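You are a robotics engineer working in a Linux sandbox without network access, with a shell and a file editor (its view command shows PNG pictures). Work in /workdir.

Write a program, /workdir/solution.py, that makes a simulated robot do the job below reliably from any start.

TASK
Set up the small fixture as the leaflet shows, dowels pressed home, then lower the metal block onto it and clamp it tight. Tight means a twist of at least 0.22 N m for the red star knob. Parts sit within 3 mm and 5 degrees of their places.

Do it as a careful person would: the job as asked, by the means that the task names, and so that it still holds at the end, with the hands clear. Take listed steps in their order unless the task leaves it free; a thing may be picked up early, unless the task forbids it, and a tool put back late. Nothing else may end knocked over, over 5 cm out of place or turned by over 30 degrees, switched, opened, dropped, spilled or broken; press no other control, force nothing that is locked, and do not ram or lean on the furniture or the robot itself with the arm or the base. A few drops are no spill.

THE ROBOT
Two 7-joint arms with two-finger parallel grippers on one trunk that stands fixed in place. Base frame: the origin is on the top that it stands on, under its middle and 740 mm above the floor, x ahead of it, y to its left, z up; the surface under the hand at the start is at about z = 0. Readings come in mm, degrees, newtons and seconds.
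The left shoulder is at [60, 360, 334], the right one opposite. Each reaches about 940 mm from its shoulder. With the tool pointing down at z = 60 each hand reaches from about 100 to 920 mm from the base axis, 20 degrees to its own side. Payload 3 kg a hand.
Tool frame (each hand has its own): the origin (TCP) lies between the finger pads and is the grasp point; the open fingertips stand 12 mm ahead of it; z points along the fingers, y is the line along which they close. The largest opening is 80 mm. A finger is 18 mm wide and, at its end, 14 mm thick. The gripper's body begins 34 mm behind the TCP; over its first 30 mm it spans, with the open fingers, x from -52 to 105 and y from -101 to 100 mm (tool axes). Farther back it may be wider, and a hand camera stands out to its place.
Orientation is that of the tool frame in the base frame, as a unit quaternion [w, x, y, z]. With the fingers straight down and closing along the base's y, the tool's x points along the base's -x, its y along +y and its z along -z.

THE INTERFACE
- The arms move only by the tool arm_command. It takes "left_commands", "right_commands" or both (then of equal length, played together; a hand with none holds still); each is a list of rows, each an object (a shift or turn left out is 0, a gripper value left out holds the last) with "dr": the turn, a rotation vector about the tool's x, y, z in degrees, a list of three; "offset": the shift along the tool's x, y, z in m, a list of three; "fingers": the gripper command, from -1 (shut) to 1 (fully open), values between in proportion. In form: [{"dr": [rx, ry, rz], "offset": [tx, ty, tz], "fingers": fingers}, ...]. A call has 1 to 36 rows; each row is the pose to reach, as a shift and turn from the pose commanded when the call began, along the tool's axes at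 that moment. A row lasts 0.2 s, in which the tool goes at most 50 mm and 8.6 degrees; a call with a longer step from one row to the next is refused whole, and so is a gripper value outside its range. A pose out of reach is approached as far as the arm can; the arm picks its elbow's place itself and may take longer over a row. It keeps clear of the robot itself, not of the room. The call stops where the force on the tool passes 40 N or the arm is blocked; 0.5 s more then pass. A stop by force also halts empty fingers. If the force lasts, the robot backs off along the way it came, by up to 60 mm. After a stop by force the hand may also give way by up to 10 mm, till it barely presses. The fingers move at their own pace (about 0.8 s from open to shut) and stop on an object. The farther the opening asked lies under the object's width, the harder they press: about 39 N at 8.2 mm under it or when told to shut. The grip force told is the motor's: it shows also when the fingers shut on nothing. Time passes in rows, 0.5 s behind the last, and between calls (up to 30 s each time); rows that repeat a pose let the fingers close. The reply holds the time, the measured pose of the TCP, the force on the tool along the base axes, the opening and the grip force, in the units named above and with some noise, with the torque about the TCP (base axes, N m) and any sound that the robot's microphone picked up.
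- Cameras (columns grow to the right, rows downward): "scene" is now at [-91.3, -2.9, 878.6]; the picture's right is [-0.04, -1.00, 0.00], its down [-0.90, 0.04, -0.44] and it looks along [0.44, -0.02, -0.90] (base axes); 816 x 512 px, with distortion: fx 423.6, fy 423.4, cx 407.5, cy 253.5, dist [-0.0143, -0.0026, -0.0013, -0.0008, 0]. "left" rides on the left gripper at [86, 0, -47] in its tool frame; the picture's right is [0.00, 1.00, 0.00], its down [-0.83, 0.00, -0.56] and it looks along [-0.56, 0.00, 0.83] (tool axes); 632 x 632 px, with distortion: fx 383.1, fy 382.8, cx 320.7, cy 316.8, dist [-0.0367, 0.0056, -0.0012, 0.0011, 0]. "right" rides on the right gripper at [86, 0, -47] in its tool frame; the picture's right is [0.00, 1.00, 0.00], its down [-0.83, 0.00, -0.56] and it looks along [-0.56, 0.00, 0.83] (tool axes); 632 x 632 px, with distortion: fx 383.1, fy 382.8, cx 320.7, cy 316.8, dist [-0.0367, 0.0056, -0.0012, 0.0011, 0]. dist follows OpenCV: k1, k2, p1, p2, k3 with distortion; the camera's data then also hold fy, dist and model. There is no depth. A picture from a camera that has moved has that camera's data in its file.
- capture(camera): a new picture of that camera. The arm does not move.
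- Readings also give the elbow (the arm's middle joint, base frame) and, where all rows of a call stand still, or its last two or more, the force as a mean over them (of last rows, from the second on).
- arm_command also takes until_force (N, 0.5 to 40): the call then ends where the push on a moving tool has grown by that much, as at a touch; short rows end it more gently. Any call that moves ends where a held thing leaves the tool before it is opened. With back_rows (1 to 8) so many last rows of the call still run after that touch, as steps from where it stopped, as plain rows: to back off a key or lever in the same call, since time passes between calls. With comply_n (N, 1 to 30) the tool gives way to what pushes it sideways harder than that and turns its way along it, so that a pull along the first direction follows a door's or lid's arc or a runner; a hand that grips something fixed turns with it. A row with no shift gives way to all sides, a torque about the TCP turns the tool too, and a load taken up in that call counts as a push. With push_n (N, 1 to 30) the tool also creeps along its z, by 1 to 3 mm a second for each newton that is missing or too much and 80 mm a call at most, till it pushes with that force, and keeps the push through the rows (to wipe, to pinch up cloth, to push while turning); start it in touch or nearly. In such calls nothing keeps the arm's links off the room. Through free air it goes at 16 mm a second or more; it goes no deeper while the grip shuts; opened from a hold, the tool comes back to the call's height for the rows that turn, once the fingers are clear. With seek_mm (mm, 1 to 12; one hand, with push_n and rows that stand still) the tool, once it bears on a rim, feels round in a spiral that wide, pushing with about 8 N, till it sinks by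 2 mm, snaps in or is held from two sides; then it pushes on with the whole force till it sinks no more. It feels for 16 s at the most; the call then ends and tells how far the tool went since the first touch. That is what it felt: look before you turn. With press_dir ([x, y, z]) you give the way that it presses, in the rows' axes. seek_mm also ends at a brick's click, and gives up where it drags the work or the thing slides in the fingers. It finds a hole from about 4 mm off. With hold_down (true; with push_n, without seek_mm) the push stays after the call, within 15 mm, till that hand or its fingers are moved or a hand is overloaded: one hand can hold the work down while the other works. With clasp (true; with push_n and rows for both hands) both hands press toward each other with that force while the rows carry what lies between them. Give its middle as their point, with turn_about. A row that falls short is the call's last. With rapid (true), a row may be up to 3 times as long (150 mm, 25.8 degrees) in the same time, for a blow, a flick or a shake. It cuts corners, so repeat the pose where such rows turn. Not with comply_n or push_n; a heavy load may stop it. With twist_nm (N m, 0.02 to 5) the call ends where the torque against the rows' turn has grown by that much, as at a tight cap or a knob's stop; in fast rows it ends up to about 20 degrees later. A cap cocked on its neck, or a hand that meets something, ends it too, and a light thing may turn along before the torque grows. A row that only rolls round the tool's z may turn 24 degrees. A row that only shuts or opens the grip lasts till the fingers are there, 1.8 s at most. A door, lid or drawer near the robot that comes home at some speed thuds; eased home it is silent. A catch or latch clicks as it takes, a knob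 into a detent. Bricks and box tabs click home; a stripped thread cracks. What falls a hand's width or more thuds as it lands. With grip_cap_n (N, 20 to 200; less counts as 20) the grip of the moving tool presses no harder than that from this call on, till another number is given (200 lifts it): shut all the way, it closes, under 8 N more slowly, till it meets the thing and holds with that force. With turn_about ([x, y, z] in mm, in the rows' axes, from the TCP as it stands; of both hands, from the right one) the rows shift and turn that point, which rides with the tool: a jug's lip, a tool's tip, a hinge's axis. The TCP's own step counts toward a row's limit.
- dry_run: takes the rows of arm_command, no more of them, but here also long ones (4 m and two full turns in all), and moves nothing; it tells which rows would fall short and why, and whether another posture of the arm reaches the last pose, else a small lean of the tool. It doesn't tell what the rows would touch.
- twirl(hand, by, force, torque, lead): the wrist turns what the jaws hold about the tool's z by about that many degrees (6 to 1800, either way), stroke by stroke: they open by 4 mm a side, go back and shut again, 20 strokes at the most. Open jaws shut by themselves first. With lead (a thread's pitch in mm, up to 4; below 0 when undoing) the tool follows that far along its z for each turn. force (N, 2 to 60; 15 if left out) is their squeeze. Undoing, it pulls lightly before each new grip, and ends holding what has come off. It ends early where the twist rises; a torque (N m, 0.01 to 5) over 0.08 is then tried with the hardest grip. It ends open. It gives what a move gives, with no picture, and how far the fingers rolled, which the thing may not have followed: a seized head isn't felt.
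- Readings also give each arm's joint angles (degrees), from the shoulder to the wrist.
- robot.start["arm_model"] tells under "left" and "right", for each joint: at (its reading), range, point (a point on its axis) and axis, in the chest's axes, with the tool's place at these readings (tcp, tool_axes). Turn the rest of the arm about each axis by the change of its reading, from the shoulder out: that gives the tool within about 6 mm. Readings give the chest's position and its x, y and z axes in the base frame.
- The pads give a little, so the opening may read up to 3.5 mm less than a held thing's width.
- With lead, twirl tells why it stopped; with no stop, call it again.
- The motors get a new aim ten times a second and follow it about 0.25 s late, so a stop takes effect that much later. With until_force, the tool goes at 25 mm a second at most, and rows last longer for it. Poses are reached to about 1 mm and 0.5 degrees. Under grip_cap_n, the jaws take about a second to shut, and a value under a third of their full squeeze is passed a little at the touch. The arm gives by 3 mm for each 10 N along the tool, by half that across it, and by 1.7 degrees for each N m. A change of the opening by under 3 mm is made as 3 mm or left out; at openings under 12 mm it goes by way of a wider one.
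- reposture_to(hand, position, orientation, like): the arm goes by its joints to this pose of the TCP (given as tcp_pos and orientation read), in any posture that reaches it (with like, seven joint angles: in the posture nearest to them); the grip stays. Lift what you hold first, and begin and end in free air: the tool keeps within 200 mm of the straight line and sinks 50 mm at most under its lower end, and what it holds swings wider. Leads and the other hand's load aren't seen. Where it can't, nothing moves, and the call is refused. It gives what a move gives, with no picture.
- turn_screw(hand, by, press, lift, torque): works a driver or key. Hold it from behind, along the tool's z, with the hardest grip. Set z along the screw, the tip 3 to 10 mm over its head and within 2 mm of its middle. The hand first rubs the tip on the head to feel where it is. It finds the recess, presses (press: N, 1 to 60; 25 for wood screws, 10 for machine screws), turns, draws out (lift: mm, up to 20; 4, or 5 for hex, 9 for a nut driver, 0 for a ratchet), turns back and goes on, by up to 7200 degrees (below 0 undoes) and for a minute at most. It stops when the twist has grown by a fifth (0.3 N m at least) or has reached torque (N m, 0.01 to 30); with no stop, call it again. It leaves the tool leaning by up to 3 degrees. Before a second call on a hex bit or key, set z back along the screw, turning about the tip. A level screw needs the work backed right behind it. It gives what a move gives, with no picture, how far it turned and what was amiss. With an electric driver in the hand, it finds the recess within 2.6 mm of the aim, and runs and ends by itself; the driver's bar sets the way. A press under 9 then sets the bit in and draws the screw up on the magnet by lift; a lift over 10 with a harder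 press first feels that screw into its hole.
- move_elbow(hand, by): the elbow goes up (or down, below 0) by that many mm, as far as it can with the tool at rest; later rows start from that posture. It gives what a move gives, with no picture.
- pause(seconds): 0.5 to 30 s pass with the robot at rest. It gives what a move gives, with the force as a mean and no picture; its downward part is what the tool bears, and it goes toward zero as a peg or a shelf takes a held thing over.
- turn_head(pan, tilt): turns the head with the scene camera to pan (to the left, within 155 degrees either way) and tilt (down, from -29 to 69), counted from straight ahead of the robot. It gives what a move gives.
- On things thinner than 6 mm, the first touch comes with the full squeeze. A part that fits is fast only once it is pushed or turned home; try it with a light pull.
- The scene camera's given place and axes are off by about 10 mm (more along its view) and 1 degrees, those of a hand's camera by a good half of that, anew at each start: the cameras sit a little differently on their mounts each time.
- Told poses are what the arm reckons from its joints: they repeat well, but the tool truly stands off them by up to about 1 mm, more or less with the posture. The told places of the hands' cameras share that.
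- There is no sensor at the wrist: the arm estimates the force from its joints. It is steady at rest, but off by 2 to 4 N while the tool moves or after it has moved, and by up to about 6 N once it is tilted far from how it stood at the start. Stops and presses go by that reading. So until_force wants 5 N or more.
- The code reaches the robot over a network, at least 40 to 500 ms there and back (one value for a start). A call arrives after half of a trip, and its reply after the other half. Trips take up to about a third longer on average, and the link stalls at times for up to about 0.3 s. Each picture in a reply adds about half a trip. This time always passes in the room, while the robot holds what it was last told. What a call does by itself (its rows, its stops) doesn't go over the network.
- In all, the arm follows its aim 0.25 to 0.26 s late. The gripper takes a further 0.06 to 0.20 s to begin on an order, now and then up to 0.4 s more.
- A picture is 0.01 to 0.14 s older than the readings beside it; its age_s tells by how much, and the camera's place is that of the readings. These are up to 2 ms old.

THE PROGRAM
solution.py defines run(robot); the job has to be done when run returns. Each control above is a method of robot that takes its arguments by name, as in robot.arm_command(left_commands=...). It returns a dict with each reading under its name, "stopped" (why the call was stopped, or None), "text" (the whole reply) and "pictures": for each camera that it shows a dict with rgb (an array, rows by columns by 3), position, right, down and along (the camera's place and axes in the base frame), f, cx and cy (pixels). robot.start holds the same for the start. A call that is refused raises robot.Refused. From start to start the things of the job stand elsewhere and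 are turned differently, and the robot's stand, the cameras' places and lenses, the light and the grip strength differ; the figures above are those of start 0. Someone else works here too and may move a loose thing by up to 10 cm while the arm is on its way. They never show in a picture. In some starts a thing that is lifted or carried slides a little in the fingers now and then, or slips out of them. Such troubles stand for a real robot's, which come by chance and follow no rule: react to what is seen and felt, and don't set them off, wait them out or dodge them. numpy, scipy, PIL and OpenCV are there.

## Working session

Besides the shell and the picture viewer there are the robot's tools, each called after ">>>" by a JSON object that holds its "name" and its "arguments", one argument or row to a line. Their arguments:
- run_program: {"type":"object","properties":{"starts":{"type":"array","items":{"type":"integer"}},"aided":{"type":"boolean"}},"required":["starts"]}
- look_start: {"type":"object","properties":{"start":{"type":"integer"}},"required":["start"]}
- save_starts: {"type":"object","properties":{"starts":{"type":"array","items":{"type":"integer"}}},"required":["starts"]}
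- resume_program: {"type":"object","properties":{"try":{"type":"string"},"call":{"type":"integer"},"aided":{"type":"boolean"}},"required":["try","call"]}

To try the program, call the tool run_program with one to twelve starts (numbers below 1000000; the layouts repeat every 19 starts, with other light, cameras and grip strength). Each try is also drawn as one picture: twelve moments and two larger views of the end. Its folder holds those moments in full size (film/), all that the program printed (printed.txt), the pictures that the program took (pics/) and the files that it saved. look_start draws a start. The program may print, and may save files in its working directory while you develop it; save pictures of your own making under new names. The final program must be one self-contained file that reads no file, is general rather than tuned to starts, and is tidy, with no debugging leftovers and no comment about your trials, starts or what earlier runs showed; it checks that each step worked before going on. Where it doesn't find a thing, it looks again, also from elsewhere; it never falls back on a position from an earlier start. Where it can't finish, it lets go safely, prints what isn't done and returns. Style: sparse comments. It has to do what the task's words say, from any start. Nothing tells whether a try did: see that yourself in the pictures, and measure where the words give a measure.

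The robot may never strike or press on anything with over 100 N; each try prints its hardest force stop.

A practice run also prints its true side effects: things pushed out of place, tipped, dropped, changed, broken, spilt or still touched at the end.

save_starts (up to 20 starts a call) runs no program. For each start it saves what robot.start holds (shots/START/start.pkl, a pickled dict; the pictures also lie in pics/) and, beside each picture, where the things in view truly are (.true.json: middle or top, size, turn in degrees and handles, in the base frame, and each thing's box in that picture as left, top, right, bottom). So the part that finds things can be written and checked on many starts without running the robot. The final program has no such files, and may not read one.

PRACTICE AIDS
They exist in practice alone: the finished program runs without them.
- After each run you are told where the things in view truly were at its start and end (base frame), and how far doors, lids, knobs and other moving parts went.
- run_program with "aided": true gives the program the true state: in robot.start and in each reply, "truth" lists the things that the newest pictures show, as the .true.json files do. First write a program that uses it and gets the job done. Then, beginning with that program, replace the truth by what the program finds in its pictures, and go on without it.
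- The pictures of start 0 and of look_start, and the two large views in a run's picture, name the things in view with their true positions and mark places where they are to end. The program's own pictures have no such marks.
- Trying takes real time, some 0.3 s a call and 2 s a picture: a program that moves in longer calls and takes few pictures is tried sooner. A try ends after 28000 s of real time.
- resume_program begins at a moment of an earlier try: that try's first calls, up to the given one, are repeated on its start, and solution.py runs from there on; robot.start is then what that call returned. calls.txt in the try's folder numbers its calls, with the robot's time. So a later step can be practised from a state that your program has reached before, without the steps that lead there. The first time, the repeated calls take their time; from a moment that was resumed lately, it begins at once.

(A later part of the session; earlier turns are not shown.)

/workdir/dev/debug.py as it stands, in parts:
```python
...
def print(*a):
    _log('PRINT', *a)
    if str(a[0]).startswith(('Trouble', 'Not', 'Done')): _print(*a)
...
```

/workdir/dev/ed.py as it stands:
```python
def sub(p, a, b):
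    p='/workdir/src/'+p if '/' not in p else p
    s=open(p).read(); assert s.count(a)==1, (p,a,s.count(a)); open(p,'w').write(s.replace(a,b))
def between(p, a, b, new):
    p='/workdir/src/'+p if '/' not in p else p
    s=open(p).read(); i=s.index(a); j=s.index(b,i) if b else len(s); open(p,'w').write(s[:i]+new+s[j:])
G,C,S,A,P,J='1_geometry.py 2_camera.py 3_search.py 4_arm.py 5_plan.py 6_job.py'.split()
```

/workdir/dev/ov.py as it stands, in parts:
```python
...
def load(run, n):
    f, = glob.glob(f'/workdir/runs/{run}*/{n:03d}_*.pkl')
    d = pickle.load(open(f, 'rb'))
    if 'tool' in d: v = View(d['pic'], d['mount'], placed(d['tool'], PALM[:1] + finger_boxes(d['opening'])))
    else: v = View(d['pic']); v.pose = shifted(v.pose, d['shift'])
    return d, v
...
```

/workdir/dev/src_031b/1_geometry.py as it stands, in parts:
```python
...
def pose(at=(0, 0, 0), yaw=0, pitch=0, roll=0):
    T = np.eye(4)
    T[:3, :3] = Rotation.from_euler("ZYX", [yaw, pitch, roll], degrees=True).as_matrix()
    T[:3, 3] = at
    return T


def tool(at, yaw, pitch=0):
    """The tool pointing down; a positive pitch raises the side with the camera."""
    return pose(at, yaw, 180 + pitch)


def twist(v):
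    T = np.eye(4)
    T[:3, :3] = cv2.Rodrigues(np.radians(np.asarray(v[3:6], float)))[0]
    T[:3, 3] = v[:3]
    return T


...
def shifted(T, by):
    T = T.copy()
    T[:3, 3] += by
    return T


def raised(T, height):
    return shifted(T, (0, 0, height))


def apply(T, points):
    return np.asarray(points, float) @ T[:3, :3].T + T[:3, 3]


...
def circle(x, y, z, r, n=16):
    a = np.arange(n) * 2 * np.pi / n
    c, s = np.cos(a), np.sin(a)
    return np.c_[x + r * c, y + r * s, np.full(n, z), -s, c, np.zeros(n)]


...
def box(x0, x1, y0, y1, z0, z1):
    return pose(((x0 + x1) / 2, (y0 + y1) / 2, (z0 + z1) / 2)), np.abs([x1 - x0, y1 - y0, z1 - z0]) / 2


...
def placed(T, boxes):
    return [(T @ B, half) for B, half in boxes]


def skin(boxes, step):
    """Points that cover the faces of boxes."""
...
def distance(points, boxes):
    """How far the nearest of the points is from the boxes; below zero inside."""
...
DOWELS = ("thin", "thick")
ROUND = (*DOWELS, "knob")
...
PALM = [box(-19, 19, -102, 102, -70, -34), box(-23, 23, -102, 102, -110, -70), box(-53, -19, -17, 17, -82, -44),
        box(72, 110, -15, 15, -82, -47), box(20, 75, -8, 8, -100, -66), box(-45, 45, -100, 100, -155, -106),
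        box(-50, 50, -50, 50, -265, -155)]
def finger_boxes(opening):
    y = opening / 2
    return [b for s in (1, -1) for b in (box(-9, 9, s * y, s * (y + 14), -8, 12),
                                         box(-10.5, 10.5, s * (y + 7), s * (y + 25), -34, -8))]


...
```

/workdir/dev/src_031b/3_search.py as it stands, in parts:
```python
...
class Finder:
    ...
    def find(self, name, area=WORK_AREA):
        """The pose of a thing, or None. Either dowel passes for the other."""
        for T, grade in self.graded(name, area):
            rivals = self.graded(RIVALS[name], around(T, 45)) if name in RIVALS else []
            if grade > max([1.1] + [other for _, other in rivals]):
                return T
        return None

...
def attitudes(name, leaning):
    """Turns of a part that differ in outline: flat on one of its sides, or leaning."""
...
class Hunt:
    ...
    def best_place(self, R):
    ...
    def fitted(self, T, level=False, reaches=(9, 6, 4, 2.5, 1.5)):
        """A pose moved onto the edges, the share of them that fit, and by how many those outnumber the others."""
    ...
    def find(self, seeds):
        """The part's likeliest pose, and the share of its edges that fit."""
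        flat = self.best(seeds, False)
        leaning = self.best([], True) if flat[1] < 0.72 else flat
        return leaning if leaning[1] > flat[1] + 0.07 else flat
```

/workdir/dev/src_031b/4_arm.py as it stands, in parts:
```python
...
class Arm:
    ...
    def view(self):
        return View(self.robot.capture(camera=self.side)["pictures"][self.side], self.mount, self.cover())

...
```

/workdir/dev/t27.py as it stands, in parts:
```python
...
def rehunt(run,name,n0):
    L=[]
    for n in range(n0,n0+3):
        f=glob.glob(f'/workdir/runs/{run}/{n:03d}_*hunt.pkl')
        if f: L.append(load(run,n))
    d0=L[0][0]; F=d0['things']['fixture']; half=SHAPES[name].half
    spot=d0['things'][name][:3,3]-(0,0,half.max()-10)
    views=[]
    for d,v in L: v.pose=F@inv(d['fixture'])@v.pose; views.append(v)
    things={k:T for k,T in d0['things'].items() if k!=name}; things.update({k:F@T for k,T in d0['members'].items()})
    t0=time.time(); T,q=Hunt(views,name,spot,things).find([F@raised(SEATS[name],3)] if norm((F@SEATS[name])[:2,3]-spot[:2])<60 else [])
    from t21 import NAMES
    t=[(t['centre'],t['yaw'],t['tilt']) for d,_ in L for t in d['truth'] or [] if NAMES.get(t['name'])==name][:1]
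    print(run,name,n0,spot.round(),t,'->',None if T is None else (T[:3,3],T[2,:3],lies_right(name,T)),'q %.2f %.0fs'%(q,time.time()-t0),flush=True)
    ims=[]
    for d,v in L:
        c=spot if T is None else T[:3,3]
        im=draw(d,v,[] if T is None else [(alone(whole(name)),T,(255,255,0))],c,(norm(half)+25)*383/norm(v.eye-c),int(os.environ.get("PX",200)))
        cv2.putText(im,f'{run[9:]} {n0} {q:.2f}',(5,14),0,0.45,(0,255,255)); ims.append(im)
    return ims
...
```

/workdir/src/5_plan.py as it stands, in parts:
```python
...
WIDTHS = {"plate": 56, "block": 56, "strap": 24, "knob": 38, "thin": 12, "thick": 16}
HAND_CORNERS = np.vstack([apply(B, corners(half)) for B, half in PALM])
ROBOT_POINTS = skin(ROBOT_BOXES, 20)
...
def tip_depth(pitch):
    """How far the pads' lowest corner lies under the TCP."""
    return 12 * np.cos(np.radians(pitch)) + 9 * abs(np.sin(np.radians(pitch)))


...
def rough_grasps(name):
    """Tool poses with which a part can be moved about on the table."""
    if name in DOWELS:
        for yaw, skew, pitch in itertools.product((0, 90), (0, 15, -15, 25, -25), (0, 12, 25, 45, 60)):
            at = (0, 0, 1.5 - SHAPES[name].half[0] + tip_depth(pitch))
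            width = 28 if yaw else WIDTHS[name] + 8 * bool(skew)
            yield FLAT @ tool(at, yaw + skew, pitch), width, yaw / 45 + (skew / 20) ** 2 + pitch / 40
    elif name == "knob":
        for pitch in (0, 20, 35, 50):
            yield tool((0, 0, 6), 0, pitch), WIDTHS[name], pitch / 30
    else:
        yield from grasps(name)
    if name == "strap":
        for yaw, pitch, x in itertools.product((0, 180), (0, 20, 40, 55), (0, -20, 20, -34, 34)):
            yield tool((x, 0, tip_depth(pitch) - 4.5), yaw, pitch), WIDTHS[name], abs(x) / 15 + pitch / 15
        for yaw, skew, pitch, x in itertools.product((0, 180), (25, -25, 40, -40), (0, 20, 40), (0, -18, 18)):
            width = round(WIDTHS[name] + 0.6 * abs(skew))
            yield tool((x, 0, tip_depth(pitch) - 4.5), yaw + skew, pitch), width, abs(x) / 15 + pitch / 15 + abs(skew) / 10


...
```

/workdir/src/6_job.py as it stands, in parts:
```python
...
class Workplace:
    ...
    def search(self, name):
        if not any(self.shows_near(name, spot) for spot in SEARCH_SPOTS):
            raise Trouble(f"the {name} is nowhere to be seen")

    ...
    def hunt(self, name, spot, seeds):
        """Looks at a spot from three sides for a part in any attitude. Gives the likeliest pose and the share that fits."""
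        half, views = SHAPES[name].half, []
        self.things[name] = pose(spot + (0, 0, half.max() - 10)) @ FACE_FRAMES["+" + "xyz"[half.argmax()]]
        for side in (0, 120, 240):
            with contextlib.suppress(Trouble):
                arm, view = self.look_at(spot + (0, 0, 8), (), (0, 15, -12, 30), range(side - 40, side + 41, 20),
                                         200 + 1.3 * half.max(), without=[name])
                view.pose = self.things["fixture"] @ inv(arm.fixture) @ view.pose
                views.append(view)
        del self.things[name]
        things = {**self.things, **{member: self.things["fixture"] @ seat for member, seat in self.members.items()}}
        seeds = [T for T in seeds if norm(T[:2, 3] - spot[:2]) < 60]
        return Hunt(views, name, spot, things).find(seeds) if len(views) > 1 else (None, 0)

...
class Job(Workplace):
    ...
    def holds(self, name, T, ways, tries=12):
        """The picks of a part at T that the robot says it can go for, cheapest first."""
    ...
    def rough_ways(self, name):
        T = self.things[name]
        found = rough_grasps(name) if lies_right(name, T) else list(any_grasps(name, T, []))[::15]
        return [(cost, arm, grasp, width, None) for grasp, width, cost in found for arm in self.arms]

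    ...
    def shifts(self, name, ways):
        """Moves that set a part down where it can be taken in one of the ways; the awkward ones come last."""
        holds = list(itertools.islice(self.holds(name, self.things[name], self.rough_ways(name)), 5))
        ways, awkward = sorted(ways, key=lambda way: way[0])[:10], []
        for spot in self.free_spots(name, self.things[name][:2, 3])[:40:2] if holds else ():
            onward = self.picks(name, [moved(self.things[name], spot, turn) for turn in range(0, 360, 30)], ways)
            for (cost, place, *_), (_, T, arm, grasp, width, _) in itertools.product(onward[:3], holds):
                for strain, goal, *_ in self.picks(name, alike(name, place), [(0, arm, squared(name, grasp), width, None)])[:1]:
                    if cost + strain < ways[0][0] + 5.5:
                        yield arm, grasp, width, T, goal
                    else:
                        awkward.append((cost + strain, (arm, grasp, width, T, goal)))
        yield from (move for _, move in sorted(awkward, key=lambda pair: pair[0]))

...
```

```bash
cd /workdir && cat > dev/t41.py <<'E'
from ov import *
import re
out=pickle.load(open('/workdir/runs/035_start63/map.out','rb'))
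def cyl(x,y,r,z0,z1,step=20):
    return np.vstack([circle(x,y,z,r,int(r/3))[:,:3] for z in np.linspace(z0,z1,int((z1-z0)/step)+2)])
head=np.vstack([cyl(0,0,50,0,92),skin([box(-100,84,-28,28,88,112),box(-50,18,-18,18,112,400)],20)])
def col(y): return np.vstack([skin([box(-100,80,y-98,y+98,0,20)],20),cyl(60,y,68,0,110),cyl(60,y,58,110,240),cyl(60,y,90,240,420)])
R=col(-360)
rows=[]
for spot,side,yaw,pitch,text,gap,play in out:
    P=tool((*spot,1.5+tip_depth(pitch)),yaw,pitch); b=placed(P,PALM)+placed(raised(P,7),finger_boxes(32))
    k='ok' if 'fall short' not in text else re.search(r'row \d+: ([^;]*)',text).group(1)[:28]
    rows.append((side,k,'another posture' in text,distance(ROBOT_POINTS,b),distance(head,b),distance(R,b),play,apply(P,HAND_CORNERS)[:,2].min()))
import collections
for side in ('left','right'):
  for k,n in collections.Counter(r[1] for r in rows if r[0]==side).most_common(6):
    A=np.array([r[3:] for r in rows if r[0]==side and r[1]==k and r[7]>4])
    if len(A): print(side,k,len(A),'box',np.percentile(A[:,0],[0,10,50,90]).round(),'head',np.percentile(A[:,1],[0,10,50,90]).round(),'col',np.percentile(A[:,2],[0,10,50,90]).round(),'play',np.percentile(A[:,3],[10,50,90]).round())
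pickle.dump(rows,open('/tmp/rows.pkl','wb'))
for side in ('left','right'):
  A=[r for r in rows if r[0]==side and r[7]>4]
  print(side)
  for h0,h1 in ((-99,-15),(-15,-5),(-5,4),(4,15),(15,30),(30,999)):
    print(f'head {h0}..{h1}',[f"{sum(r[1]=='ok' for r in B)}/{len(B)}" for c0,c1 in ((-99,0),(0,10),(10,20),(20,35),(35,60),(60,999)) for B in [[r for r in A if h0<=r[4]<h1 and c0<=r[5]<c1]]])
E
cd dev && python3 t41.py
```

```text
left the arm would meet the other 421 box [-48. -32. -15.  11.] head [-45. -10.  60. 126.] col [-47. -28.  -3.  61.] play [ 3. 28. 50.]
left the arm would meet the robot 196 box [-46. -24.  -9.  11.] head [-46. -24.   0.  78.] col [-23.   1.  31. 104.] play [-1. 11. 43.]
left ok 143 box [-26. -12.  13.  37.] head [-26. -11.  17.  61.] col [ 12.  34.  61. 105.] play [ 3. 10. 38.]
left joint 1, 7 at its end (1 is  3 box [-23. -22. -21. -19.] head [-23. -22. -18.  87.] col [ -4.  15.  89. 111.] play [-0.  3. 18.]
right the arm would meet the robot 291 box [-46. -24. -16.   8.] head [-46. -24.  16. 103.] col [-24. -16.  23. 106.] play [-1.  2. 16.]
right joint 2, 4 at its end (1 is  165 box [-48. -38. -15.  11.] head [-12.  10.  76. 137.] col [-47. -37. -11.  31.] play [-1. -1.  2.]
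right ok 120 box [-37. -17.  -1.  32.] head [-37. -17.   2.  53.] col [  9.  27.  66. 113.] play [-1.  8. 15.]
right joint 4 at its end (1 is at  129 box [-23. -10.   3.  24.] head [-13.   3.  49.  95.] col [-23.  -5.  23.  44.] play [-1. -1.  5.]
right joint 4, 7 at its end (1 is  30 box [-38. -20.   8.  26.] head [ -9.  -4.  41. 100.] col [-34.  -8.  30.  74.] play [-1. -1. -1.]
right joint 2 at its end (1 is at  13 box [-44. -40. -32. -11.] head [ 19.  33. 106. 136.] col [-46. -44. -28.  -7.] play [-1. -1. -1.]
left
head -99..-15 ['0/0', '0/0', '0/0', '0/0', '0/10', '7/99']
head -15..-5 ['0/0', '0/1', '0/3', '0/4', '4/23', '13/36']
head -5..4 ['0/0', '0/2', '2/8', '1/17', '6/9', '9/19']
head 4..15 ['0/0', '0/5', '0/12', '3/14', '6/12', '14/14']
head 15..30 ['0/7', '0/5', '0/10', '6/15', '11/21', '18/18']
head 30..999 ['0/228', '0/66', '0/38', '9/33', '19/24', '15/15']
right
head -99..-15 ['0/0', '0/0', '0/0', '0/0', '0/10', '15/99']
head -15..-5 ['0/0', '1/1', '0/3', '0/4', '11/23', '15/36']
head -5..4 ['0/0', '1/2', '1/8', '1/17', '4/9', '16/19']
head 4..15 ['0/0', '0/5', '2/12', '2/14', '3/12', '7/14']
head 15..30 ['0/7', '0/5', '0/10', '4/15', '2/21', '10/18']
head 30..999 ['0/228', '0/66', '1/38', '5/33', '8/24', '11/15']
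```

```bash
cd /workdir && PYTHONPATH=dev python3 - <<'E'
from ed import *
sub(J,'''                view.pose = self.things["fixture"] @ inv(arm.fixture) @ view.pose
''','''                view.pose = shifted(view.pose, (self.things["fixture"] - arm.fixture)[:3, 3])
''')
sub('/workdir/dev/t27.py',"v.pose=F@inv(d['fixture'])@v.pose;","v.pose=shifted(v.pose,(F-d['fixture'])[:3,3]);")
sub(P,'''(0, 15, -15, 25, -25), (0, 12, 25, 45, 60)):''','''(0, 15, -15, 25, -25), (0, 12, 25, 45, 60, -22)):''')
sub(P,'''yaw / 45 + (skew / 20) ** 2 + pitch / 40''','''yaw / 45 + (skew / 20) ** 2 + max(pitch / 40, -pitch / 12)''')
sub(P,'''        for pitch in (0, 20, 35, 50):
            yield tool((0, 0, 6), 0, pitch), WIDTHS[name], pitch / 30
''','''        for pitch in (0, 20, 35, 50, -20):
            yield tool((0, 0, 6), 0, pitch), WIDTHS[name], max(pitch / 30, -pitch / 12)
''')
sub(J,'''self.holds(name, self.things[name], self.rough_ways(name)), 5))''','''self.holds(name, self.things[name], self.rough_ways(name), 40), 5))''')
E
cd dev; PX=300 python3 t27.py 034_start58:plate:15; grep -l "> hunt" ../runs/03[14]*/log.txt ../runs/027*/log.txt | while read f; do awk -v r=$(echo $f | cut -d/ -f3) '/> hunt/{name=$3; want=1} want&&/pic [0-9]+ (left|right)/{printf "%s:%s:%d ", r,name,$2; want=0}' $f; done
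```

```text
034_start58 plate 15 [191. 182.   9.] [([190.0, 180.0, 9.0], 174.0, 0)] -> (array([190.57, 178.07,  11.82]), array([-0.  ,  0.03,  1.  ]), np.True_) q 0.79 4s
031_start41:plate:15 031_start41:thin:29 031_start41:thin:33 031_start41:thin:41 031_start41:strap:71 031_start41:strap:83 031_start41:strap:95 031_start41:strap:107 031_start41:strap:119 031_start41:strap:131 031_start41:strap:143 031_start41:strap:155 031_start41:strap:167 031_start48:thin:22 031_start48:thin:26 031_start48:thin:30 031_start52:plate:14 031_start53:plate:14 031_start53:thick:39 031_start53:thick:46 031_start53:thick:53 031_start53:thick:58 031_start54:plate:16 031_start54:plate:22 031_start54:thick:41 031_start54:thick:45 031_start54:thick:52 031_start54:thick:60 031_start54:knob:86 034_start57:knob:49 034_start57:knob:56 034_start57:knob:65 034_start57:knob:72 034_start58:plate:15 034_start58:plate:20 034_start58:plate:25 034_start58:plate:30 034_start58:plate:35 034_start58:plate:40 034_start58:plate:45 034_start58:plate:50 034_start58:plate:55 034_start60:plate:15 034_start60:block:41 034_start60:strap:54 034_start60:strap:65 034_start60:strap:73 034_start61:thick:27 034_start63:thick:36 034_start63:thick:41 034_start63:thick:46 034_start63:thick:51 034_start63:thick:56 034_start63:thick:61 034_start63:thick:66 034_start63:thick:71 034_start63:thick:76 034_start90:thick:32 027_start1:knob:46 027_start2:plate:15 027_start25:thin:24 027_start30:plate:16 027_start30:thick:33 027_start30:thick:41 027_start30:thick:45 027_start30:thick:53 027_start30:knob:87 027_start30:knob:95 027_start30:knob:99 027_start30:knob:103 027_start34:thick:27 027_start34:thick:35 027_start34:thick:37 027_start34:thick:40 027_start34:thick:43 027_start34:thick:46 027_start34:thick:49 027_start34:thick:52 027_start34:thick:61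 027_start34:thick:71 027_start34:thick:79 
```

```bash
cd /workdir && PYTHONPATH=dev python3 - <<'E'
from ed import *
between(S,'    def can_rest(','    def find(self, seeds)','''    def is_propped(self, T):
        return distance(apply(T, self.shape.points), self.boxes) < 4

    def can_rest(self, T):
        """Only the knob leans without a support."""
        return self.name == "knob" or np.abs(T[2, :3]).max() > 0.99 or self.name in DOWELS and abs(T[2, 2]) < 0.15 or self.is_propped(T)

    def laid_flat(self, T):
        side = np.abs(T[2, :3]).argmax()
        turn = np.degrees(np.cross(T[:3, side] * np.sign(T[2, side]), Z))
        return twist((*T[:2, 3], self.shape.half[side], *turn)) @ shifted(T, -T[:3, 3])

    def best(self, seeds, leaning):
        ranked = sorted((self.best_place(R) for R in attitudes(self.name, leaning)), key=lambda pair: -pair[0])
        found = [self.fitted(T) for T in seeds]
        found += [self.fitted(T, self.name in DOWELS and not leaning) for score, T in ranked[:30] if score > 0]
        best = max((one for one in found if self.can_rest(one[0])), key=lambda one: one[1], default=(None, 0))
        if best[1] and self.name not in ROUND:
            level = not self.is_propped(best[0])
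            T = self.fitted(self.laid_flat(best[0]), True)[0] if level else best[0]
            turns = itertools.product((0, 180), range(0, 360, 90 if self.name == "block" else 180))
            best = max((self.fitted(T @ pose(yaw=yaw, pitch=pitch), level, (3, 2, 1.5)) for yaw, pitch in turns), key=lambda one: one[2])
        return best[:2]

''')
E
cd dev; PX=150 python3 t27.py 034_start58:plate:15 034_start58:plate:20 031_start41:plate:15 031_start41:strap:71 031_start52:plate:14 031_start53:plate:14 031_start54:plate:16 031_start54:plate:22 034_start60:plate:15 034_start60:block:41 034_start60:strap:54 034_start60:strap:65 034_start60:strap:73 027_start2:plate:15 027_start30:plate:16
```

```text
034_start58 plate 15 [191. 182.   9.] [([190.0, 180.0, 9.0], 174.0, 0)] -> (array([190.56, 177.84,   9.01]), array([0., 0., 1.]), np.True_) q 0.76 4s
034_start58 plate 20 [184. 174.  15.] [([190.0, 180.0, 9.0], 174.0, 0)] -> (array([190.69, 177.96,   9.01]), array([-0.,  0.,  1.]), np.True_) q 0.82 4s
031_start41 plate 15 [294. 187.   9.] [([294.0, 184.0, 9.0], -179.0, 0)] -> (array([293.29, 183.48,   9.04]), array([0., 0., 1.]), np.True_) q 0.88 4s
031_start41 strap 71 [ 232. -279.    6.] [([231.0, -277.0, 6.0], 8.0, 0)] -> (array([ 230.42, -277.27,    6.  ]), array([-0., -0.,  1.]), np.True_) q 0.86 3s
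031_start52 plate 14 [163. 151.   9.] [([166.0, 152.0, 9.0], 146.0, 0)] -> (array([166.1 , 152.72,   9.  ]), array([ 0., -0.,  1.]), np.True_) q 0.88 3s
031_start53 plate 14 [346. 301.   9.] [([343.0, 300.0, 9.0], -85.0, 0)] -> (array([342.43, 301.05,   9.01]), array([ 0., -0.,  1.]), np.True_) q 0.94 4s
031_start54 plate 16 [342.  61.  14.] [([332.0, 51.0, 67.0], -95.0, 12)] -> (array([332.84,  49.53,  67.52]), array([-0.2 ,  0.02,  0.98]), np.False_) q 0.85 5s
031_start54 plate 22 [333.  50.  68.] [([325.0, 50.0, 59.0], -90.0, 0)] -> (array([325.56,  48.85,  58.86]), array([-0., -0.,  1.]), np.False_) q 0.93 4s
034_start60 plate 15 [301.  92.   9.] [([299.0, 89.0, 9.0], -162.0, 0)] -> (array([299.42,  89.37,   9.02]), array([ 0., -0.,  1.]), np.True_) q 0.84 4s
034_start60 block 41 [ 340. -333.   29.] [([346.0, -346.0, 29.0], 100.0, 0)] -> (array([ 347.43, -346.09,   29.04]), array([-0.,  0.,  1.]), np.True_) q 0.81 4s
034_start60 strap 54 [ 232. -277.    6.] [([231.0, -277.0, 6.0], 8.0, 0)] -> (array([ 232.02, -276.56,    6.  ]), array([-0., -0.,  1.]), np.True_) q 0.92 3s
034_start60 strap 65 [ 487. -408.    6.] [([485.0, -406.0, 6.0], -71.0, 0)] -> (array([ 485.98, -406.61,    6.03]), array([0., 0., 1.]), np.True_) q 0.97 2s
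034_start60 strap 73 [ 480. -366.    6.] [([478.0, -365.0, 6.0], -79.0, 0)] -> (array([ 478.71, -364.94,    6.02]), array([0., 0., 1.]), np.True_) q 0.97 2sTraceback (most recent call last):
  File "/workdir/dev/t27.py", line 27, in <module>
    run,name,n=a.split(':'); ims+=rehunt(run,name,int(n))
                                  ~~~~~~^^^^^^^^^^^^^^^^^
  File "/workdir/dev/t27.py", line 8, in rehunt
    if f: L.append(load(run,n))
                   ~~~~^^^^^^^
  File "/workdir/dev/ov.py", line 9, in load
    f, = glob.glob(f'/workdir/runs/{run}*/{n:03d}_*.pkl')
    ^^
ValueError: too many values to unpack (expected 1)
```

```bash
cd /workdir && awk '/> mount strap/{n++} n>=1' runs/034_start60/log.txt | cut -c1-250 | grep -v "dry_run\|repost" | head -150
```

```text
 > mount strap
  > bring strap
   > inspect strap
    > survey
     #331 t738 arm_co r [ 429.  -618.1  399.4] f [-0.6 -1.1  1.5] o 66.0 q [-32 -19  -2 129  -1  70 -34]  
     pic 050 scene #332 ([231.0, -277.0, 6.0], 8.0, 0)
     = ['knob']
    #334 t742 arm_co r [ 429.  -618.   399.4] f [-0.4 -1.3  1.5] o 80.1 q [-32 -19  -2 129  -1  70 -34]  
    #336 t748 arm_co r [ 293.1 -309.8  117. ] f [-0.1 -0.7 -0.5] o 80.1 q [-18  -1  17 159  22  64  12]  
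    pic 051 right #337 ([231.0, -277.0, 6.0], 8.0, 0)
    <[ 232.  -276.6    6. ] y97.2>
   #339 t755 arm_co r [ 430.3 -619.2  398.9] f [-0.3 -0.6  3.6] o 80.1 q [-32 -19  -3 129  -1  70 -34]  
   > carry_off strap generator
    > pick left strap <[ 232.  -276.6    6. ] y97.2>
     #367 t809 arm_co l [428.3 617.8 400.5] f [ 0.5 -1.9 -1.2] o 54.9 q [-30 -20  -4 129  -2  70 -33]  
     #369 t818 arm_co l [397.7  93.8 237.5] f [ 0.1 -0.6 -1.1] o 54.9 q [  22  -13   17  148    5   44 -114]  
     #370 t828 arm_co l [ 234.3 -294.1   87.3] f [ 1.4  0.3 -0.6] o 54.9 q [  32   58   54   93  -54   58 -184]  
     #371 t829 arm_co l [ 233.6 -294.7   63.9] f [ 0.9 -1.2 -1.9] o 54.9 q [  33   61   52   92  -55   57 -184]  
     pic 052 left #372 ([231.0, -277.0, 6.0], 8.0, 0)
     fit strap [-1.4  1.4 -0.1] [-0.   0.   0.1] q 0.91 at [ 230.6 -275.2    5.9]
     #373 t832 arm_co l [ 233.6 -292.9   35.5] f [ 0.8 -1.8 -1.4] o 54.9 q [  34   63   50   92  -57   54 -183] {'until_force': 10} 
     #374 t834 arm_co l [ 233.1 -292.5   26.9] f [ 1.6 -1.4 -0.6] o 54.9 q [  35   64   49   92  -58   53 -182] {'until_force': 10} left hand out of reach, approached as far as the arm can: row 4 (row 4: the arm would meet the robot's body; short by 
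     #375 t835 arm_co l [ 233.2 -292.6   27. ] f [ 1.6 -1.4 -0.6] o 54.9 q [  35   64   49   92  -58   53 -182] {'until_force': 10} left hand out of reach, approached as far as the arm can: row 2 (row 2: the arm would meet the robot's body; short by 
 PRINT Trouble: the fingers met something beside the strap
 > recover strap
  #376 t836 pause r [ 430.4 -619.1  398.9] f [-0.4 -0.2  3.3] o 80.1 q [-32 -19  -3 129  -1  70 -34] {'seconds': 0.5} 
  #377 t839 arm_co l [ 232.9 -293.    87.1] f [-0.2 -0.5 -1.4] o 54.9 q [  32   58   53   94  -54   58 -184]  
  #378 t840 pause r [ 430.5 -619.1  398.9] f [-0.3 -0.2  3.2] o 80.1 q [-32 -19  -3 129  -1  70 -34] {'seconds': 0.5} 
 > mount strap
  > set_right strap
   > locate strap
    > survey
     #386 t857 arm_co l [388.6  81.9 233.2] f [ 0.1 -1.5 -2.2] o 54.9 q [ -79   24  118  147  -28   48 -100]  
     #387 t865 arm_co l [432.6 580.2 397. ] f [ 0.2 -2.2 -1.4] o 54.9 q [-143   43  127  130  -34   80  -15]  
     #388 t867 arm_co l [427.9 618.  399.4] f [-0.3 -0.5 -0.9] o 54.9 q [-145   40  124  127  -33   80   -8]  
     #389 t868 move_e l [428.3 618.  399.5] f [-0.9 -1.2 -1.8] o 54.9 q [-157   31  132  128  -24   75  -15] {'by': 400} left hand out of reach, approached as far as the arm can: row 1
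     pic 053 scene #397 ([231.0, -277.0, 6.0], 8.0, 0)
     = ['knob']
    > hunt strap [ 232.  -276.6    6. ] list
     #400 t889 arm_co r [ 262.3 -266.5  191.2] f [-1.5  0.6  2.4] o 80.1 q [ -4 -29  30 165  14  72  -9]  
     pic 054 right #401 ([231.0, -277.0, 6.0], 8.0, 0)
     #403 t896 arm_co r [ 428.9 -617.2  401.3] f [-1.2 -0.2  1.3] o 80.1 q [-32 -20  -3 129  -1  70 -34]  
     #405 t898 arm_co l [428.3 618.1 399.6] f [-1.3 -2.9 -1.7] o 79.8 q [-35 -20   0 129   0  70 -35]  
     #407 t908 arm_co l [354.3 -57.3 241.7] f [ 0.5 -1.8 -2.1] o 79.8 q [  22    1   30  132   12   48 -101]  
     #408 t912 arm_co l [ 321.8 -308.7  168.1] f [ 0.5 -1.6 -0.2] o 79.8 q [  45   51   33   72  -16   71 -125]  
     pic 055 left #409 ([231.0, -277.0, 6.0], 8.0, 0)
     #411 t922 arm_co l [488.5 383.3 347.5] f [ 0.4 -1.7 -1.6] o 79.8 q [-15 -22  10 140   7  61 -61]  
     #412 t926 arm_co l [428.2 617.7 400.1] f [ 0.7 -2.  -1.8] o 79.8 q [-35 -20   0 129   0  70 -35]  
     #415 t933 arm_co r [ 391.  -339.2  245. ] f [-0.8  0.5  1.5] o 80.1 q [   8  -28   -7  159    3   56 -147]  
     #416 t936 arm_co r [ 322.8 -243.3  168.6] f [-0.8 -2.2  1.9] o 80.1 q [  26  -22   -2  168    0   46 -176]  
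     pic 056 right #417 ([231.0, -277.0, 6.0], 8.0, 0)
     PRINT best False <[ 231.9 -276.4    6.5] y97.2> [ -0.5  -2.5 100. ] q 0.94
     = (<[ 231.9 -276.4    6.5] y97.2>, 0.9371561739449878)
    = <[ 231.9 -276.4    6.5] y97.2>
  > bring strap
   > inspect strap
    > survey
     #419 t948 arm_co r [ 429.7 -531.9  352.1] f [-1.1 -1.3  3.2] o 80.1 q [-21 -26  -5 142   1  63 -78]  
     #420 t952 arm_co r [ 428.3 -618.2  400.2] f [-0.2 -0.6  1.4] o 80.1 q [-32 -20  -3 129  -1  70 -34]  
     pic 057 scene #421 ([231.0, -277.0, 6.0], 8.0, 0)
     = ['knob']
    #424 t960 arm_co r [ 288.6 -308.2  120.6] f [-1.3 -1.3  0.6] o 80.1 q [-18  -2  17 159  22  66  11]  
    pic 058 right #425 ([231.0, -277.0, 6.0], 8.0, 0)
    <[ 231.9 -276.7    6. ] y97.2>
   #427 t967 arm_co r [ 427.5 -619.2  399.9] f [-1.6 -2.2  1.9] o 80.1 q [-33 -20  -2 129  -1  70 -34]  
   > carry_off strap generator
    > pick left strap <[ 231.9 -276.7    6. ] y97.2>
     #455 t1022 arm_co l [428.2 617.7 400.1] f [ 0.4 -0.9 -0.9] o 54.9 q [-35 -20   0 129   0  70 -35]  
     #457 t1031 arm_co l [404.5  99.5 237. ] f [ 1.6 -1.9 -0.8] o 54.9 q [  15  -13   22  147    7   45 -116]  
     #458 t1040 arm_co l [ 232.3 -278.2   64.8] f [ 1.  -2.3 -1.7] o 54.9 q [  37   52   43   98  -46   49 -187]  
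     #459 t1041 arm_co l [ 232.8 -276.1   63.8] f [ 1.1 -1.2 -1.7] o 54.9 q [  37   52   43   98  -46   49 -187]  
     pic 059 left #460 ([231.0, -277.0, 6.0], 8.0, 0)
     fit strap [-1.5  1.2 -0.1] [-0.   0.   0.1] q 0.93 at [ 230.4 -275.5    5.9]
     #461 t1044 arm_co l [ 230.3 -275.6   35.2] f [-0.1 -1.4 -1.5] o 54.9 q [  38   55   41   97  -48   47 -186] {'until_force': 10} 
     #462 t1046 arm_co l [ 230.9 -275.3   18.2] f [ 1.2 -1.4 -0.9] o 54.9 q [  40   57   40   96  -49   46 -186] {'until_force': 10} 
     #463 t1048 arm_co l [ 230.  -275.2   13.3] f [ 0.2 -1.1 -2.6] o 54.9 q [  40   57   40   96  -49   45 -185] {'until_force': 10} 
     pic 060 left #464 ([231.0, -277.0, 6.0], 8.0, 0)
     fit strap [0.1 0.4 0.1] [ 0.  -0.   0.1] q 0.78 at [ 230.5 -275.1    6. ]
     #465 t1050 arm_co l [ 230.2 -275.2   13.5] f [ 0.1 -0.8 -2. ] o 23.7 q [  40   57   40   96  -49   45 -185]  
     #466 t1052 arm_co l [ 229.6 -276.1   38.2] f [ 0.4  0.2 -4.8] o 23.7 q [  38   55   42   98  -48   47 -185]  
     grip [0.2 0.  7.6] [   0.3   -0.  -100. ]
    > put_down left <[ 400.  -360.    13.5] y7.2>
     #468 t1060 arm_co l [ 385.5 -307.1  118.7] f [ 1.7 -2.4 -4.3] o 23.7 q [ 50  51  20  75 -19  57 -67]  
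     #469 t1067 arm_co l [ 399.9 -360.    38.8] f [ 0.2 -2.1 -3.7] o 23.7 q [66 75 -4 41  4 64 71]  
     #470 t1071 arm_co l [ 400.3 -360.3   14.8] f [ 1.2 -2.  -1.8] o 23.7 q [66 80 -4 34  4 66 71] {'until_force': 8} stopped in row 16 (left hand): TOUCH
     > let_go left
      #471 t1072 arm_co l [ 400.3 -360.4   15. ] f [ 0.8 -2.  -0.2] o 33.8 q [66 80 -4 34  4 66 71]  
      #472 t1075 arm_co l [ 400.2 -360.1   59.9] f [ 1.1 -2.2 -1.7] o 33.8 q [66 72 -4 43  4 65 71]  
    = True
   > inspect strap
    > survey
     #474 t1084 arm_co l [489.8 368.  320.3] f [ 0.1 -1.9 -0.5] o 33.8 q [ 35 -23 -34 141 -14  60  12]  
     #475 t1088 arm_co l [428.9 618.2 400.7] f [ 0.4 -1.7 -1.6] o 33.8 q [ 23 -32 -49 128 -24  75 -15]  
     pic 061 scene #479 ([400.0, -361.0, 6.0], -83.0, 0)
     = ['knob']
    #482 t1100 arm_co r [ 435.5 -360.2  132.9] f [-0.2 -0.8  0.1] o 80.1 q [-17   8  17 139  -3  62   2]  
    pic 062 right #483 ([400.0, -361.0, 6.0], -83.0, 0)
    <[ 401.  -361.2    6. ] y6.3>
   > pick right strap <[ 401.  -361.2    6. ] y6.3>
    #486 t1104 arm_co r [ 435.7 -360.3  133. ] f [-1.1 -2.1  1.2] o 40.0 q [-17   8  17 139  -3  63   2]  
    #488 t1111 arm_co r [ 409.1 -360.8   83.8] f [0.1 0.8 0.9] o 40.0 q [ -17    2   16  164    3   16 -149]  
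    #489 t1114 arm_co r [ 400.4 -361.5   65.3] f [-1.5 -1.2  0.4] o 40.0 q [ -18    8   16  158   -8   27 -180]  
    pic 063 right #490 ([485.0, -406.0, 6.0], -71.0, 0)
    fit strap [-1.5 -0.6  0. ] [-0.   0.  -0.3] q 0.01 at [ 399.5 -361.8    6. ]
 PRINT Trouble: the strap is no longer where it was
 > recover strap
  #491 t1116 pause r [ 400.4 -361.5   65.3] f [-1.6 -1.1  0.7] o 40.0 q [ -18    8   16  158   -8   27 -180] {'seconds': 0.5} 
  #492 t1117 pause r [ 400.4 -361.5   65.3] f [-1.6 -1.2  0.7] o 40.0 q [ -18    8   16  158   -8   27 -180] {'seconds': 0.5} 
  #493 t1120 arm_co r [ 400.3 -361.4  125.3] f [-1.  -1.6  0.6] o 40.0 q [ -17   -5   18  159    1   38 -186]  
 > mount strap
  > set_right strap
   > locate strap
    > survey
     #495 t1127 arm_co r [ 433.4 -566.5  357.9] f [-0.4 -0.8  0.1] o 40.0 q [-51 -24  20 138  11  64 -79]  
     #496 t1130 arm_co r [ 428.3 -617.5  399.9] f [-1.6 -1.2  3.9] o 40.0 q [-61 -22  23 129   9  71 -43]  
     pic 064 scene #499 ([485.0, -406.0, 6.0], -71.0, 0)
     = ['knob']
    > hunt strap [ 486.7 -408.1    6. ] list
     #501 t1136 arm_co r [ 428.2 -617.8  400.2] f [-1.1 -2.4 -0.1] o 80.1 q [-36 -20   0 129   0  70 -36]  
     #503 t1141 arm_co r [ 471.2 -408.3  194.5] f [-1.1 -2.2  2.7] o 80.1 q [-24  -3  18 142  -1  56  -5]  
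     pic 065 right #504 ([485.0, -406.0, 6.0], -71.0, 0)
     #507 t1149 arm_co r [ 540.1 -428.6  186.4] f [ 0.3 -1.6  0.6] o 80.1 q [ -20    2   12  140   -2   37 -156]  
     #508 t1151 arm_co r [ 544.7 -429.2  184.6] f [-1. -1.  1.] o 80.1 q [ -20    3   12  139   -1   38 -167]  
     pic 066 right #509 ([485.0, -406.0, 6.0], -71.0, 0)
     #512 t1159 arm_co r [ 501.6 -377.6  184.7] f [-0.2 -2.5  1. ] o 80.1 q [-16  -4  14 148   1  36 -13]  
     #513 t1163 arm_co r [ 475.8 -347.1  185.4] f [-1.5 -1.2  1.5] o 80.1 q [-24  -9  27 153   7  35  77]  
     pic 067 right #514 ([485.0, -406.0, 6.0], -71.0, 0)
     PRINT best False <[ 486.1 -406.5    6.6] y18.1> [  0.3   1.7 100. ] q 0.95
     = (<[ 486.1 -406.5    6.6] y18.1>, 0.9453551912568307)
    = <[ 486.1 -406.5    6.6] y18.1>
  > bring strap
   > inspect strap
    > survey
     #516 t1172 arm_co r [ 429.6 -618.1  400.1] f [-2.3 -0.5  1.7] o 80.1 q [-25 -19  -8 129  -3  70 -32]  
     pic 068 scene #517 ([485.0, -406.0, 6.0], -71.0, 0)
     = ['knob']
    #520 t1179 arm_co r [ 505.4 -437.7  133.1] f [ 0.  -2.3  0. ] o 80.1 q [-20  15   3 131  23  59  27]  
    pic 069 right #521 ([485.0, -406.0, 6.0], -71.0, 0)
    <[ 485.7 -406.7    6. ] y18.1>
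   > pick right strap <[ 485.7 -406.7    6. ] y18.1>
    #524 t1183 arm_co r [ 505.3 -437.6  132.9] f [-0.1 -2.3  0.1] o 40.0 q [-20  15   3 131  23  59  27]  
    #526 t1190 arm_co r [ 494.3 -420.    97.5] f [-0.7  0.1  3. ] o 40.0 q [-21  10  12 148 -22  23 -75]  
    #527 t1195 arm_co r [ 485.3 -406.4   65.3] f [ 1.4 -1.9  0.6] o 40.0 q [ -42   20   34  142  -28   36 -182]  
    pic 070 right #528 ([485.0, -406.0, 6.0], -71.0, 0)
    fit strap [-0.4  0.4  0.1] [-0.  -0.   0.1] q 0.99 at [ 485.3 -406.3    6.1]
    #529 t1198 arm_co r [ 485.9 -405.8   37.1] f [-1.5  0.4  3.1] o 40.0 q [ -39   25   30  140  -34   33 -177] {'until_force': 10} 
    #530 t1200 arm_co r [ 485.2 -406.6   20.6] f [-2.6 -2.7  3.4] o 40.0 q [ -38   28   28  139  -37   32 -175] {'until_force': 10} 
    #531 t1202 arm_co r [ 485.4 -406.7   14.9] f [-1.5 -1.   2.2] o 40.0 q [ -37   29   27  139  -38   32 -175] {'until_force': 10} 
    pic 071 right #532 ([485.0, -406.0, 6.0], -71.0, 0)
    fit strap [0.5 0.2 0.4] [0. 0. 0.] q 0.81 at [ 485.9 -406.1    6.5]
```

```bash
cd /workdir && for s in 57 71; do grep -n -B6 -A3 "passed\|40 N\|overload" runs/034_start$s/log.txt | cut -c1-300 | head -24; echo; done
```

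```text
284-    = False
285-   > drag strap
286-    #241 t564 arm_co r [ 432.  -618.   401.7] f [ 0.5  0.2 -2.1] o 0.0 q [-34 -19   0 128   0  71 -35]  
287-    #243 t572 arm_co r [475.6  49.8  97.7] f [-1.3 -0.3 -2.7] o 0.0 q [ 11  37  34 109 -15  53  43]  
288-    #244 t574 arm_co r [473.1  49.9  50.1] f [-0.6 -0.8 -2.2] o 0.0 q [ 13  42  31 108 -17  49  43]  
289-    #245 t578 arm_co r [472.5  50.3  22.4] f [-0.3  0.5 -3. ] o 0.0 q [ 15  45  29 107 -18  46  44] {'until_force': 6} 
290:    #246 t581 arm_co r [473.4  63.3  14.5] f [-0.9 -1.1 -3.2] o 0.4 q [ 17  47  28 105 -18  47  44] {'push_n': 8, 'press_dir': [-0.25881904510252074, 3.469446951953614e-18, 0.9659258262890682]} stopped in row 12 (right hand): the force on the tool passed its limit at 40 N (the readings are from 
291-    #247 t584 arm_co r [473.4  62.3  54.5] f [-1.  -2.4 -1.8] o 0.0 q [ 15  42  30 106 -16  50  44]  
292-   > inspect strap
293-    > survey

99-    = False
100-   > drag thin
101-    #97 t253 arm_co r [ 429.3 -617.7  399.4] f [ 1.  -0.2 -0.3] o 0.0 q [-30 -19  -5 129  -2  71 -34]  
102-    #99 t261 arm_co r [432.4  24.1 143.2] f [0.7 0.5 0.1] o 0.0 q [ 10  24  36 120  -9  53  33]  
103-    #100 t263 arm_co r [428.   63.7  51. ] f [ 1.1 -1.1  1.1] o 0.0 q [ 18  39  30 113 -16  48  38]  
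104-    #101 t267 arm_co r [429.   65.3  26. ] f [ 1.9 -0.8  1.9] o 0.0 q [ 20  42  28 111 -18  46  38] {'until_force': 6} stopped in row 16 (right hand): TOUCH
105:    #102 t274 arm_co r [357.3 128.7  25.9] f [ 1.9 -0.6 -0.4] o 0.1 q [ 28  43  29 111 -17  44  46] {'push_n': 8, 'press_dir': [-0.2588190451025208, 6.938893903907228e-18, 0.9659258262890684]} stopped in row 33 (right hand): the force on the tool passed its limit at 40 N (the readings are from a
106-    #103 t276 arm_co r [357.6 128.9  65.9] f [ 0.5  0.3 -2.6] o 0.0 q [ 26  38  32 112 -14  48  46]  
107-   > inspect thin
108-    > survey
```

```bash
cd /workdir && sed -n 270,345p runs/034_start57/log.txt | cut -c1-250 | grep -v "repost"; sed -n 105p runs/034_start71/log.txt; grep -n "#102" -A3 runs/034_start71/calls.txt | head; sed -n 106,125p runs/034_start71/log.txt | cut -c1-200
```

```text
  > bring strap
   > inspect strap
    > survey
     #228 t491 arm_co r [ 432.8 -573.7  386.4] f [ 0.2  0.3 -2. ] o 66.0 q [-17 -21 -11 132  -6  72 -33]  
     #229 t493 arm_co r [ 428.7 -617.7  400.3] f [-0.2  0.8 -0.2] o 66.0 q [-20 -20 -14 129  -5  70 -31]  
     pic 034 scene #231 ([477.0, 22.0, 6.0], -171.0, 0)
     = []
    #233 t498 arm_co r [ 428.8 -617.6  399.8] f [-1.3  1.  -1.4] o 80.0 q [-34 -20   0 129   0  70 -35]  
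    #235 t507 arm_co r [475.7  23.6 137.9] f [-1.8 -2.2  0.3] o 80.0 q [  9  31  36 111 -17  59  23]  
    pic 035 right #236 ([477.0, 22.0, 6.0], -171.0, 0)
    <[477.9  21.5   6. ] y-80.6>
   #238 t516 arm_co r [ 431.9 -618.   401.7] f [ 0.3  0.2 -2.1] o 80.0 q [-34 -19   0 128   0  71 -35]  
   > carry_off strap generator
    = False
   > drag strap
    #241 t564 arm_co r [ 432.  -618.   401.7] f [ 0.5  0.2 -2.1] o 0.0 q [-34 -19   0 128   0  71 -35]  
    #243 t572 arm_co r [475.6  49.8  97.7] f [-1.3 -0.3 -2.7] o 0.0 q [ 11  37  34 109 -15  53  43]  
    #244 t574 arm_co r [473.1  49.9  50.1] f [-0.6 -0.8 -2.2] o 0.0 q [ 13  42  31 108 -17  49  43]  
    #245 t578 arm_co r [472.5  50.3  22.4] f [-0.3  0.5 -3. ] o 0.0 q [ 15  45  29 107 -18  46  44] {'until_force': 6} 
    #246 t581 arm_co r [473.4  63.3  14.5] f [-0.9 -1.1 -3.2] o 0.4 q [ 17  47  28 105 -18  47  44] {'push_n': 8, 'press_dir': [-0.25881904510252074, 3.469446951953614e-18, 0.9659258262890682]} stopped in row 12 (right hand): the force on the tool pa
    #247 t584 arm_co r [473.4  62.3  54.5] f [-1.  -2.4 -1.8] o 0.0 q [ 15  42  30 106 -16  50  44]  
   > inspect strap
    > survey
     #249 t592 arm_co r [ 428.7 -592.2  400.3] f [-1.6  0.  -1.7] o 0.0 q [-34 -22   1 131   0  71 -33]  
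     #250 t594 arm_co r [ 428.9 -617.1  399.8] f [-0.5  0.1 -2.4] o 0.0 q [-34 -19   0 129   0  70 -34]  
     pic 036 scene #251 ([489.0, -62.0, 6.0], -170.0, 0)
     = []
    #254 t606 arm_co l [470.2 -81.7 158. ] f [0.4 1.5 0.4] o 79.6 q [ 26  34  32 102 -45  72 -38]  
    #255 t608 arm_co l [472.5 -94.3 131.7] f [0.7 0.3 0. ] o 79.6 q [ 29  38  31 100 -49  71 -37]  
    pic 037 left #256 ([489.0, -62.0, 6.0], -170.0, 0)
    <[488.7 -62.7   6. ] y-79.7>
   #258 t617 arm_co l [428.7 590.5 398.9] f [-0.3 -0.4  0.9] o 79.6 q [-26 -22  -5 131  -3  72 -34]  
   #259 t619 arm_co l [428.5 618.4 400.4] f [2.2 0.1 0.8] o 79.6 q [-28 -20  -7 129  -2  70 -33]  
   > carry_off strap generator
    = False
   > drag strap
    #262 t682 arm_co l [428.5 618.4 400.4] f [2.4 0.1 0.7] o 0.0 q [-28 -20  -7 129  -2  70 -33]  
    #264 t691 arm_co l [489.4 -48.6 126. ] f [ 0.7  0.6 -0.1] o 0.0 q [ 14  28  30 118 -22  40  67]  
    #265 t693 arm_co l [493.9 -91.4  48.2] f [1.5 2.1 0.6] o 0.0 q [ 23  42  24 108 -27  37  74]  
    #266 t697 arm_co l [493.8 -92.3  24.3] f [2.5 1.  0.2] o 0.0 q [ 23  45  24 107 -29  35  75] {'until_force': 6} stopped in row 16 (left hand): TOUCH
    #267 t705 arm_co l [ 454.4 -206.1   24.2] f [4.4 3.1 8.8] o 0.0 q [ 35  53  23  90 -27  43  81] {'push_n': 8, 'press_dir': [1.2246467991473532e-16, 1.5407439555097887e-33, 1.0]} 
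    #268 t708 arm_co l [ 439.6 -242.2   24. ] f [1.7 4.1 8.1] o 0.0 q [ 40  56  23  83 -27  46  82] {'push_n': 8, 'press_dir': [1.2246467991473532e-16, 1.5407439555097887e-33, 1.0]} 
    #269 t710 arm_co l [ 439.4 -242.1   61. ] f [ 2.6  1.4 -0.6] o 0.0 q [ 39  52  24  85 -25  48  82]  
   > inspect strap
    > survey
     #271 t719 arm_co l [476.4 462.2 347.9] f [ 0.3  0.6 -0.9] o 0.0 q [-13 -21  -1 139   0  62 -11]  
     #272 t722 arm_co l [429.3 618.7 399.8] f [ 1.4 -0.9  0.5] o 0.0 q [-19 -20 -14 129  -5  70 -31]  
     pic 038 scene #274 ([438.0, -208.0, 6.0], -171.0, 0)
     = []
    #276 t728 arm_co r [ 428.7 -617.4  399.7] f [-1.3 -0.5 -3.1] o 79.6 q [-34 -19  -1 129   0  70 -34]  
    #278 t734 arm_co r [ 470.8 -213.3  132.4] f [-0.2 -0.1 -3. ] o 79.6 q [-11  18  28 128   1  64  17]  
    pic 039 right #279 ([438.0, -208.0, 6.0], -171.0, 0)
    <[ 438.  -209.1    6. ] y-80.8>
   > pick right strap <[ 438.  -209.1    6. ] y-80.8>
    #282 t739 arm_co r [ 470.8 -213.3  132.4] f [-0.2  0.  -2.8] o 39.6 q [-11  18  28 128   1  64  17]  
    #284 t745 arm_co r [ 437.9 -209.    66.4] f [-1.4  0.6 -1.2] o 39.6 q [ -6  16  29 146 -51  36 -31]  
    pic 040 right #285 ([438.0, -208.0, 6.0], -171.0, 0)
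    fit strap [-0.1  0.8 -0.1] [ 0. -0. -0.] q 0.74 at [ 438.  -208.4    5.9]
    #286 t748 arm_co r [ 437.7 -208.1   36.5] f [-1.1  0.  -3.7] o 39.6 q [ -4  22  26 144 -57  35 -25] {'until_force': 10} 
    #287 t750 arm_co r [ 438.5 -208.1   21.5] f [-0.4 -0.1 -1.2] o 39.6 q [ -2  24  24 143 -61  34 -22] {'until_force': 10} 
    #288 t751 arm_co r [ 437.9 -208.9   15.5] f [ 0.2  0.4 -2. ] o 39.6 q [ -4  26  25 142 -62  35 -21] {'until_force': 10} 
    pic 041 right #289 ([438.0, -208.0, 6.0], -171.0, 0)
    fit strap [0.  0.3 0.2] [-0.  0. -0.] q 0.80 at [ 438. -208.    6.]
    #290 t753 arm_co r [ 437.8 -208.9   15.5] f [ 0.4  0.6 -2. ] o 23.6 q [ -4  26  25 142 -62  35 -21]  
    #291 t755 arm_co r [ 438.2 -208.4   40.4] f [-0.5 -1.4 -4.7] o 23.6 q [ -5  21  28 144 -57  36 -26]  
    grip [-3.8  0.   8.9] [ 34.2  -0.  -94. ]
   = (right, <[ 55.   0. 132.] y-0.0>)
  > lower right <[ 55.   0. 132.] y-0.0>
   #293 t762 arm_co r [379.6  -1.4 200. ] f [-0.7 -1.1 -3.5] o 23.6 q [   6   -4   44  148  -31   25 -104]  
   > watch right
    pic 042 right #294 ([379.0, -2.0, 188.0], -90.0, 1)
    PRINT watch 0.79
    fit fixture+plate+thin+thick+block [-0.3 -0.1  0.4] [-0.1 -0.2 -0. ] q 0.87 at [324.8  -1.7   0.5]
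    = <[324.8  -1.7   0.5] y0.6>
    #102 t274 arm_co r [357.3 128.7  25.9] f [ 1.9 -0.6 -0.4] o 0.1 q [ 28  43  29 111 -17  44  46] {'push_n': 8, 'press_dir': [-0.2588190451025208, 6.938893903907228e-18, 0.9659258262890684]} stopped in row 33 (right hand): the force on the tool passed its limit at 40 N (the readings are from after the stop); the commanded pose is now the measured one
    #103 t276 arm_co r [357.6 128.9  65.9] f [ 0.5  0.3 -2.6] o 0.0 q [ 26  38  32 112 -14  48  46]  
   > inspect thin
    > survey
     #105 t285 arm_co r [ 477.  -461.3  333.6] f [ 1.7  0.4 -0.9] o 0.0 q [-19 -19   5 138   1  64 -19]  
     #106 t288 arm_co r [ 429.6 -617.4  400.3] f [ 1.5 -0.3 -0.4] o 0.0 q [-27 -20  -7 129  -3  70 -32]  
     pic 018 scene #107 ([366.0, 125.0, 6.0], 73.0, 90)
     = []
    #110 t298 arm_co l [405.7 120.7 131.5] f [-1.1  1.4 -0.4] o 79.9 q [ -9  16  38 134   6  60  26]  
    pic 019 left #111 ([366.0, 125.0, 6.0], 73.0, 90)
    <[366.6 124.8   6. ] y165.1>
   #113 t307 arm_co l [428.5 619.2 398.9] f [-1.6 -0.3  1.3] o 79.9 q [-37 -19   2 129   1  70 -36]  
   > carry_off thin generator
    > pick left thin <[366.6 124.8   6. ] y-14.9>
     #120 t314 arm_co l [428.5 619.1 398.8] f [-1.7 -0.4  1.2] o 35.6 q [-37 -19   2 129   1  70 -36]  
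     #122 t322 arm_co l [366.9 124.2  67.5] f [ 0.1  0.9 -0.2] o 35.6 q [ -7  19  37 144   2  43  30]  
     #123 t323 arm_co l [366.4 124.2  66.1] f [0.3 1.6 0.7] o 35.6 q [ -6  20  37 144   2  42  30]  
     pic 020 left #124 ([366.0, 125.0, 6.0], 73.0, 90)
     fit thin [0.3 0.6 0. ] [ 0.9 -0.   0. ] q 0.65 at [366.9 125.4   6. ]
     #125 t325 arm_co l [366.8 125.8  38.3] f [-0.8  1.8  0.2] o 35.6 q [ -4  24  34 143  -2  38  32] {'until_force': 10} 
     #126 t327 arm_co l [366.6 125.8  21.2] f [-0.2  1.9  0.8] o 35.6 q [ -2  27  32 142  -4  36  32] {'until_force': 10} 
```

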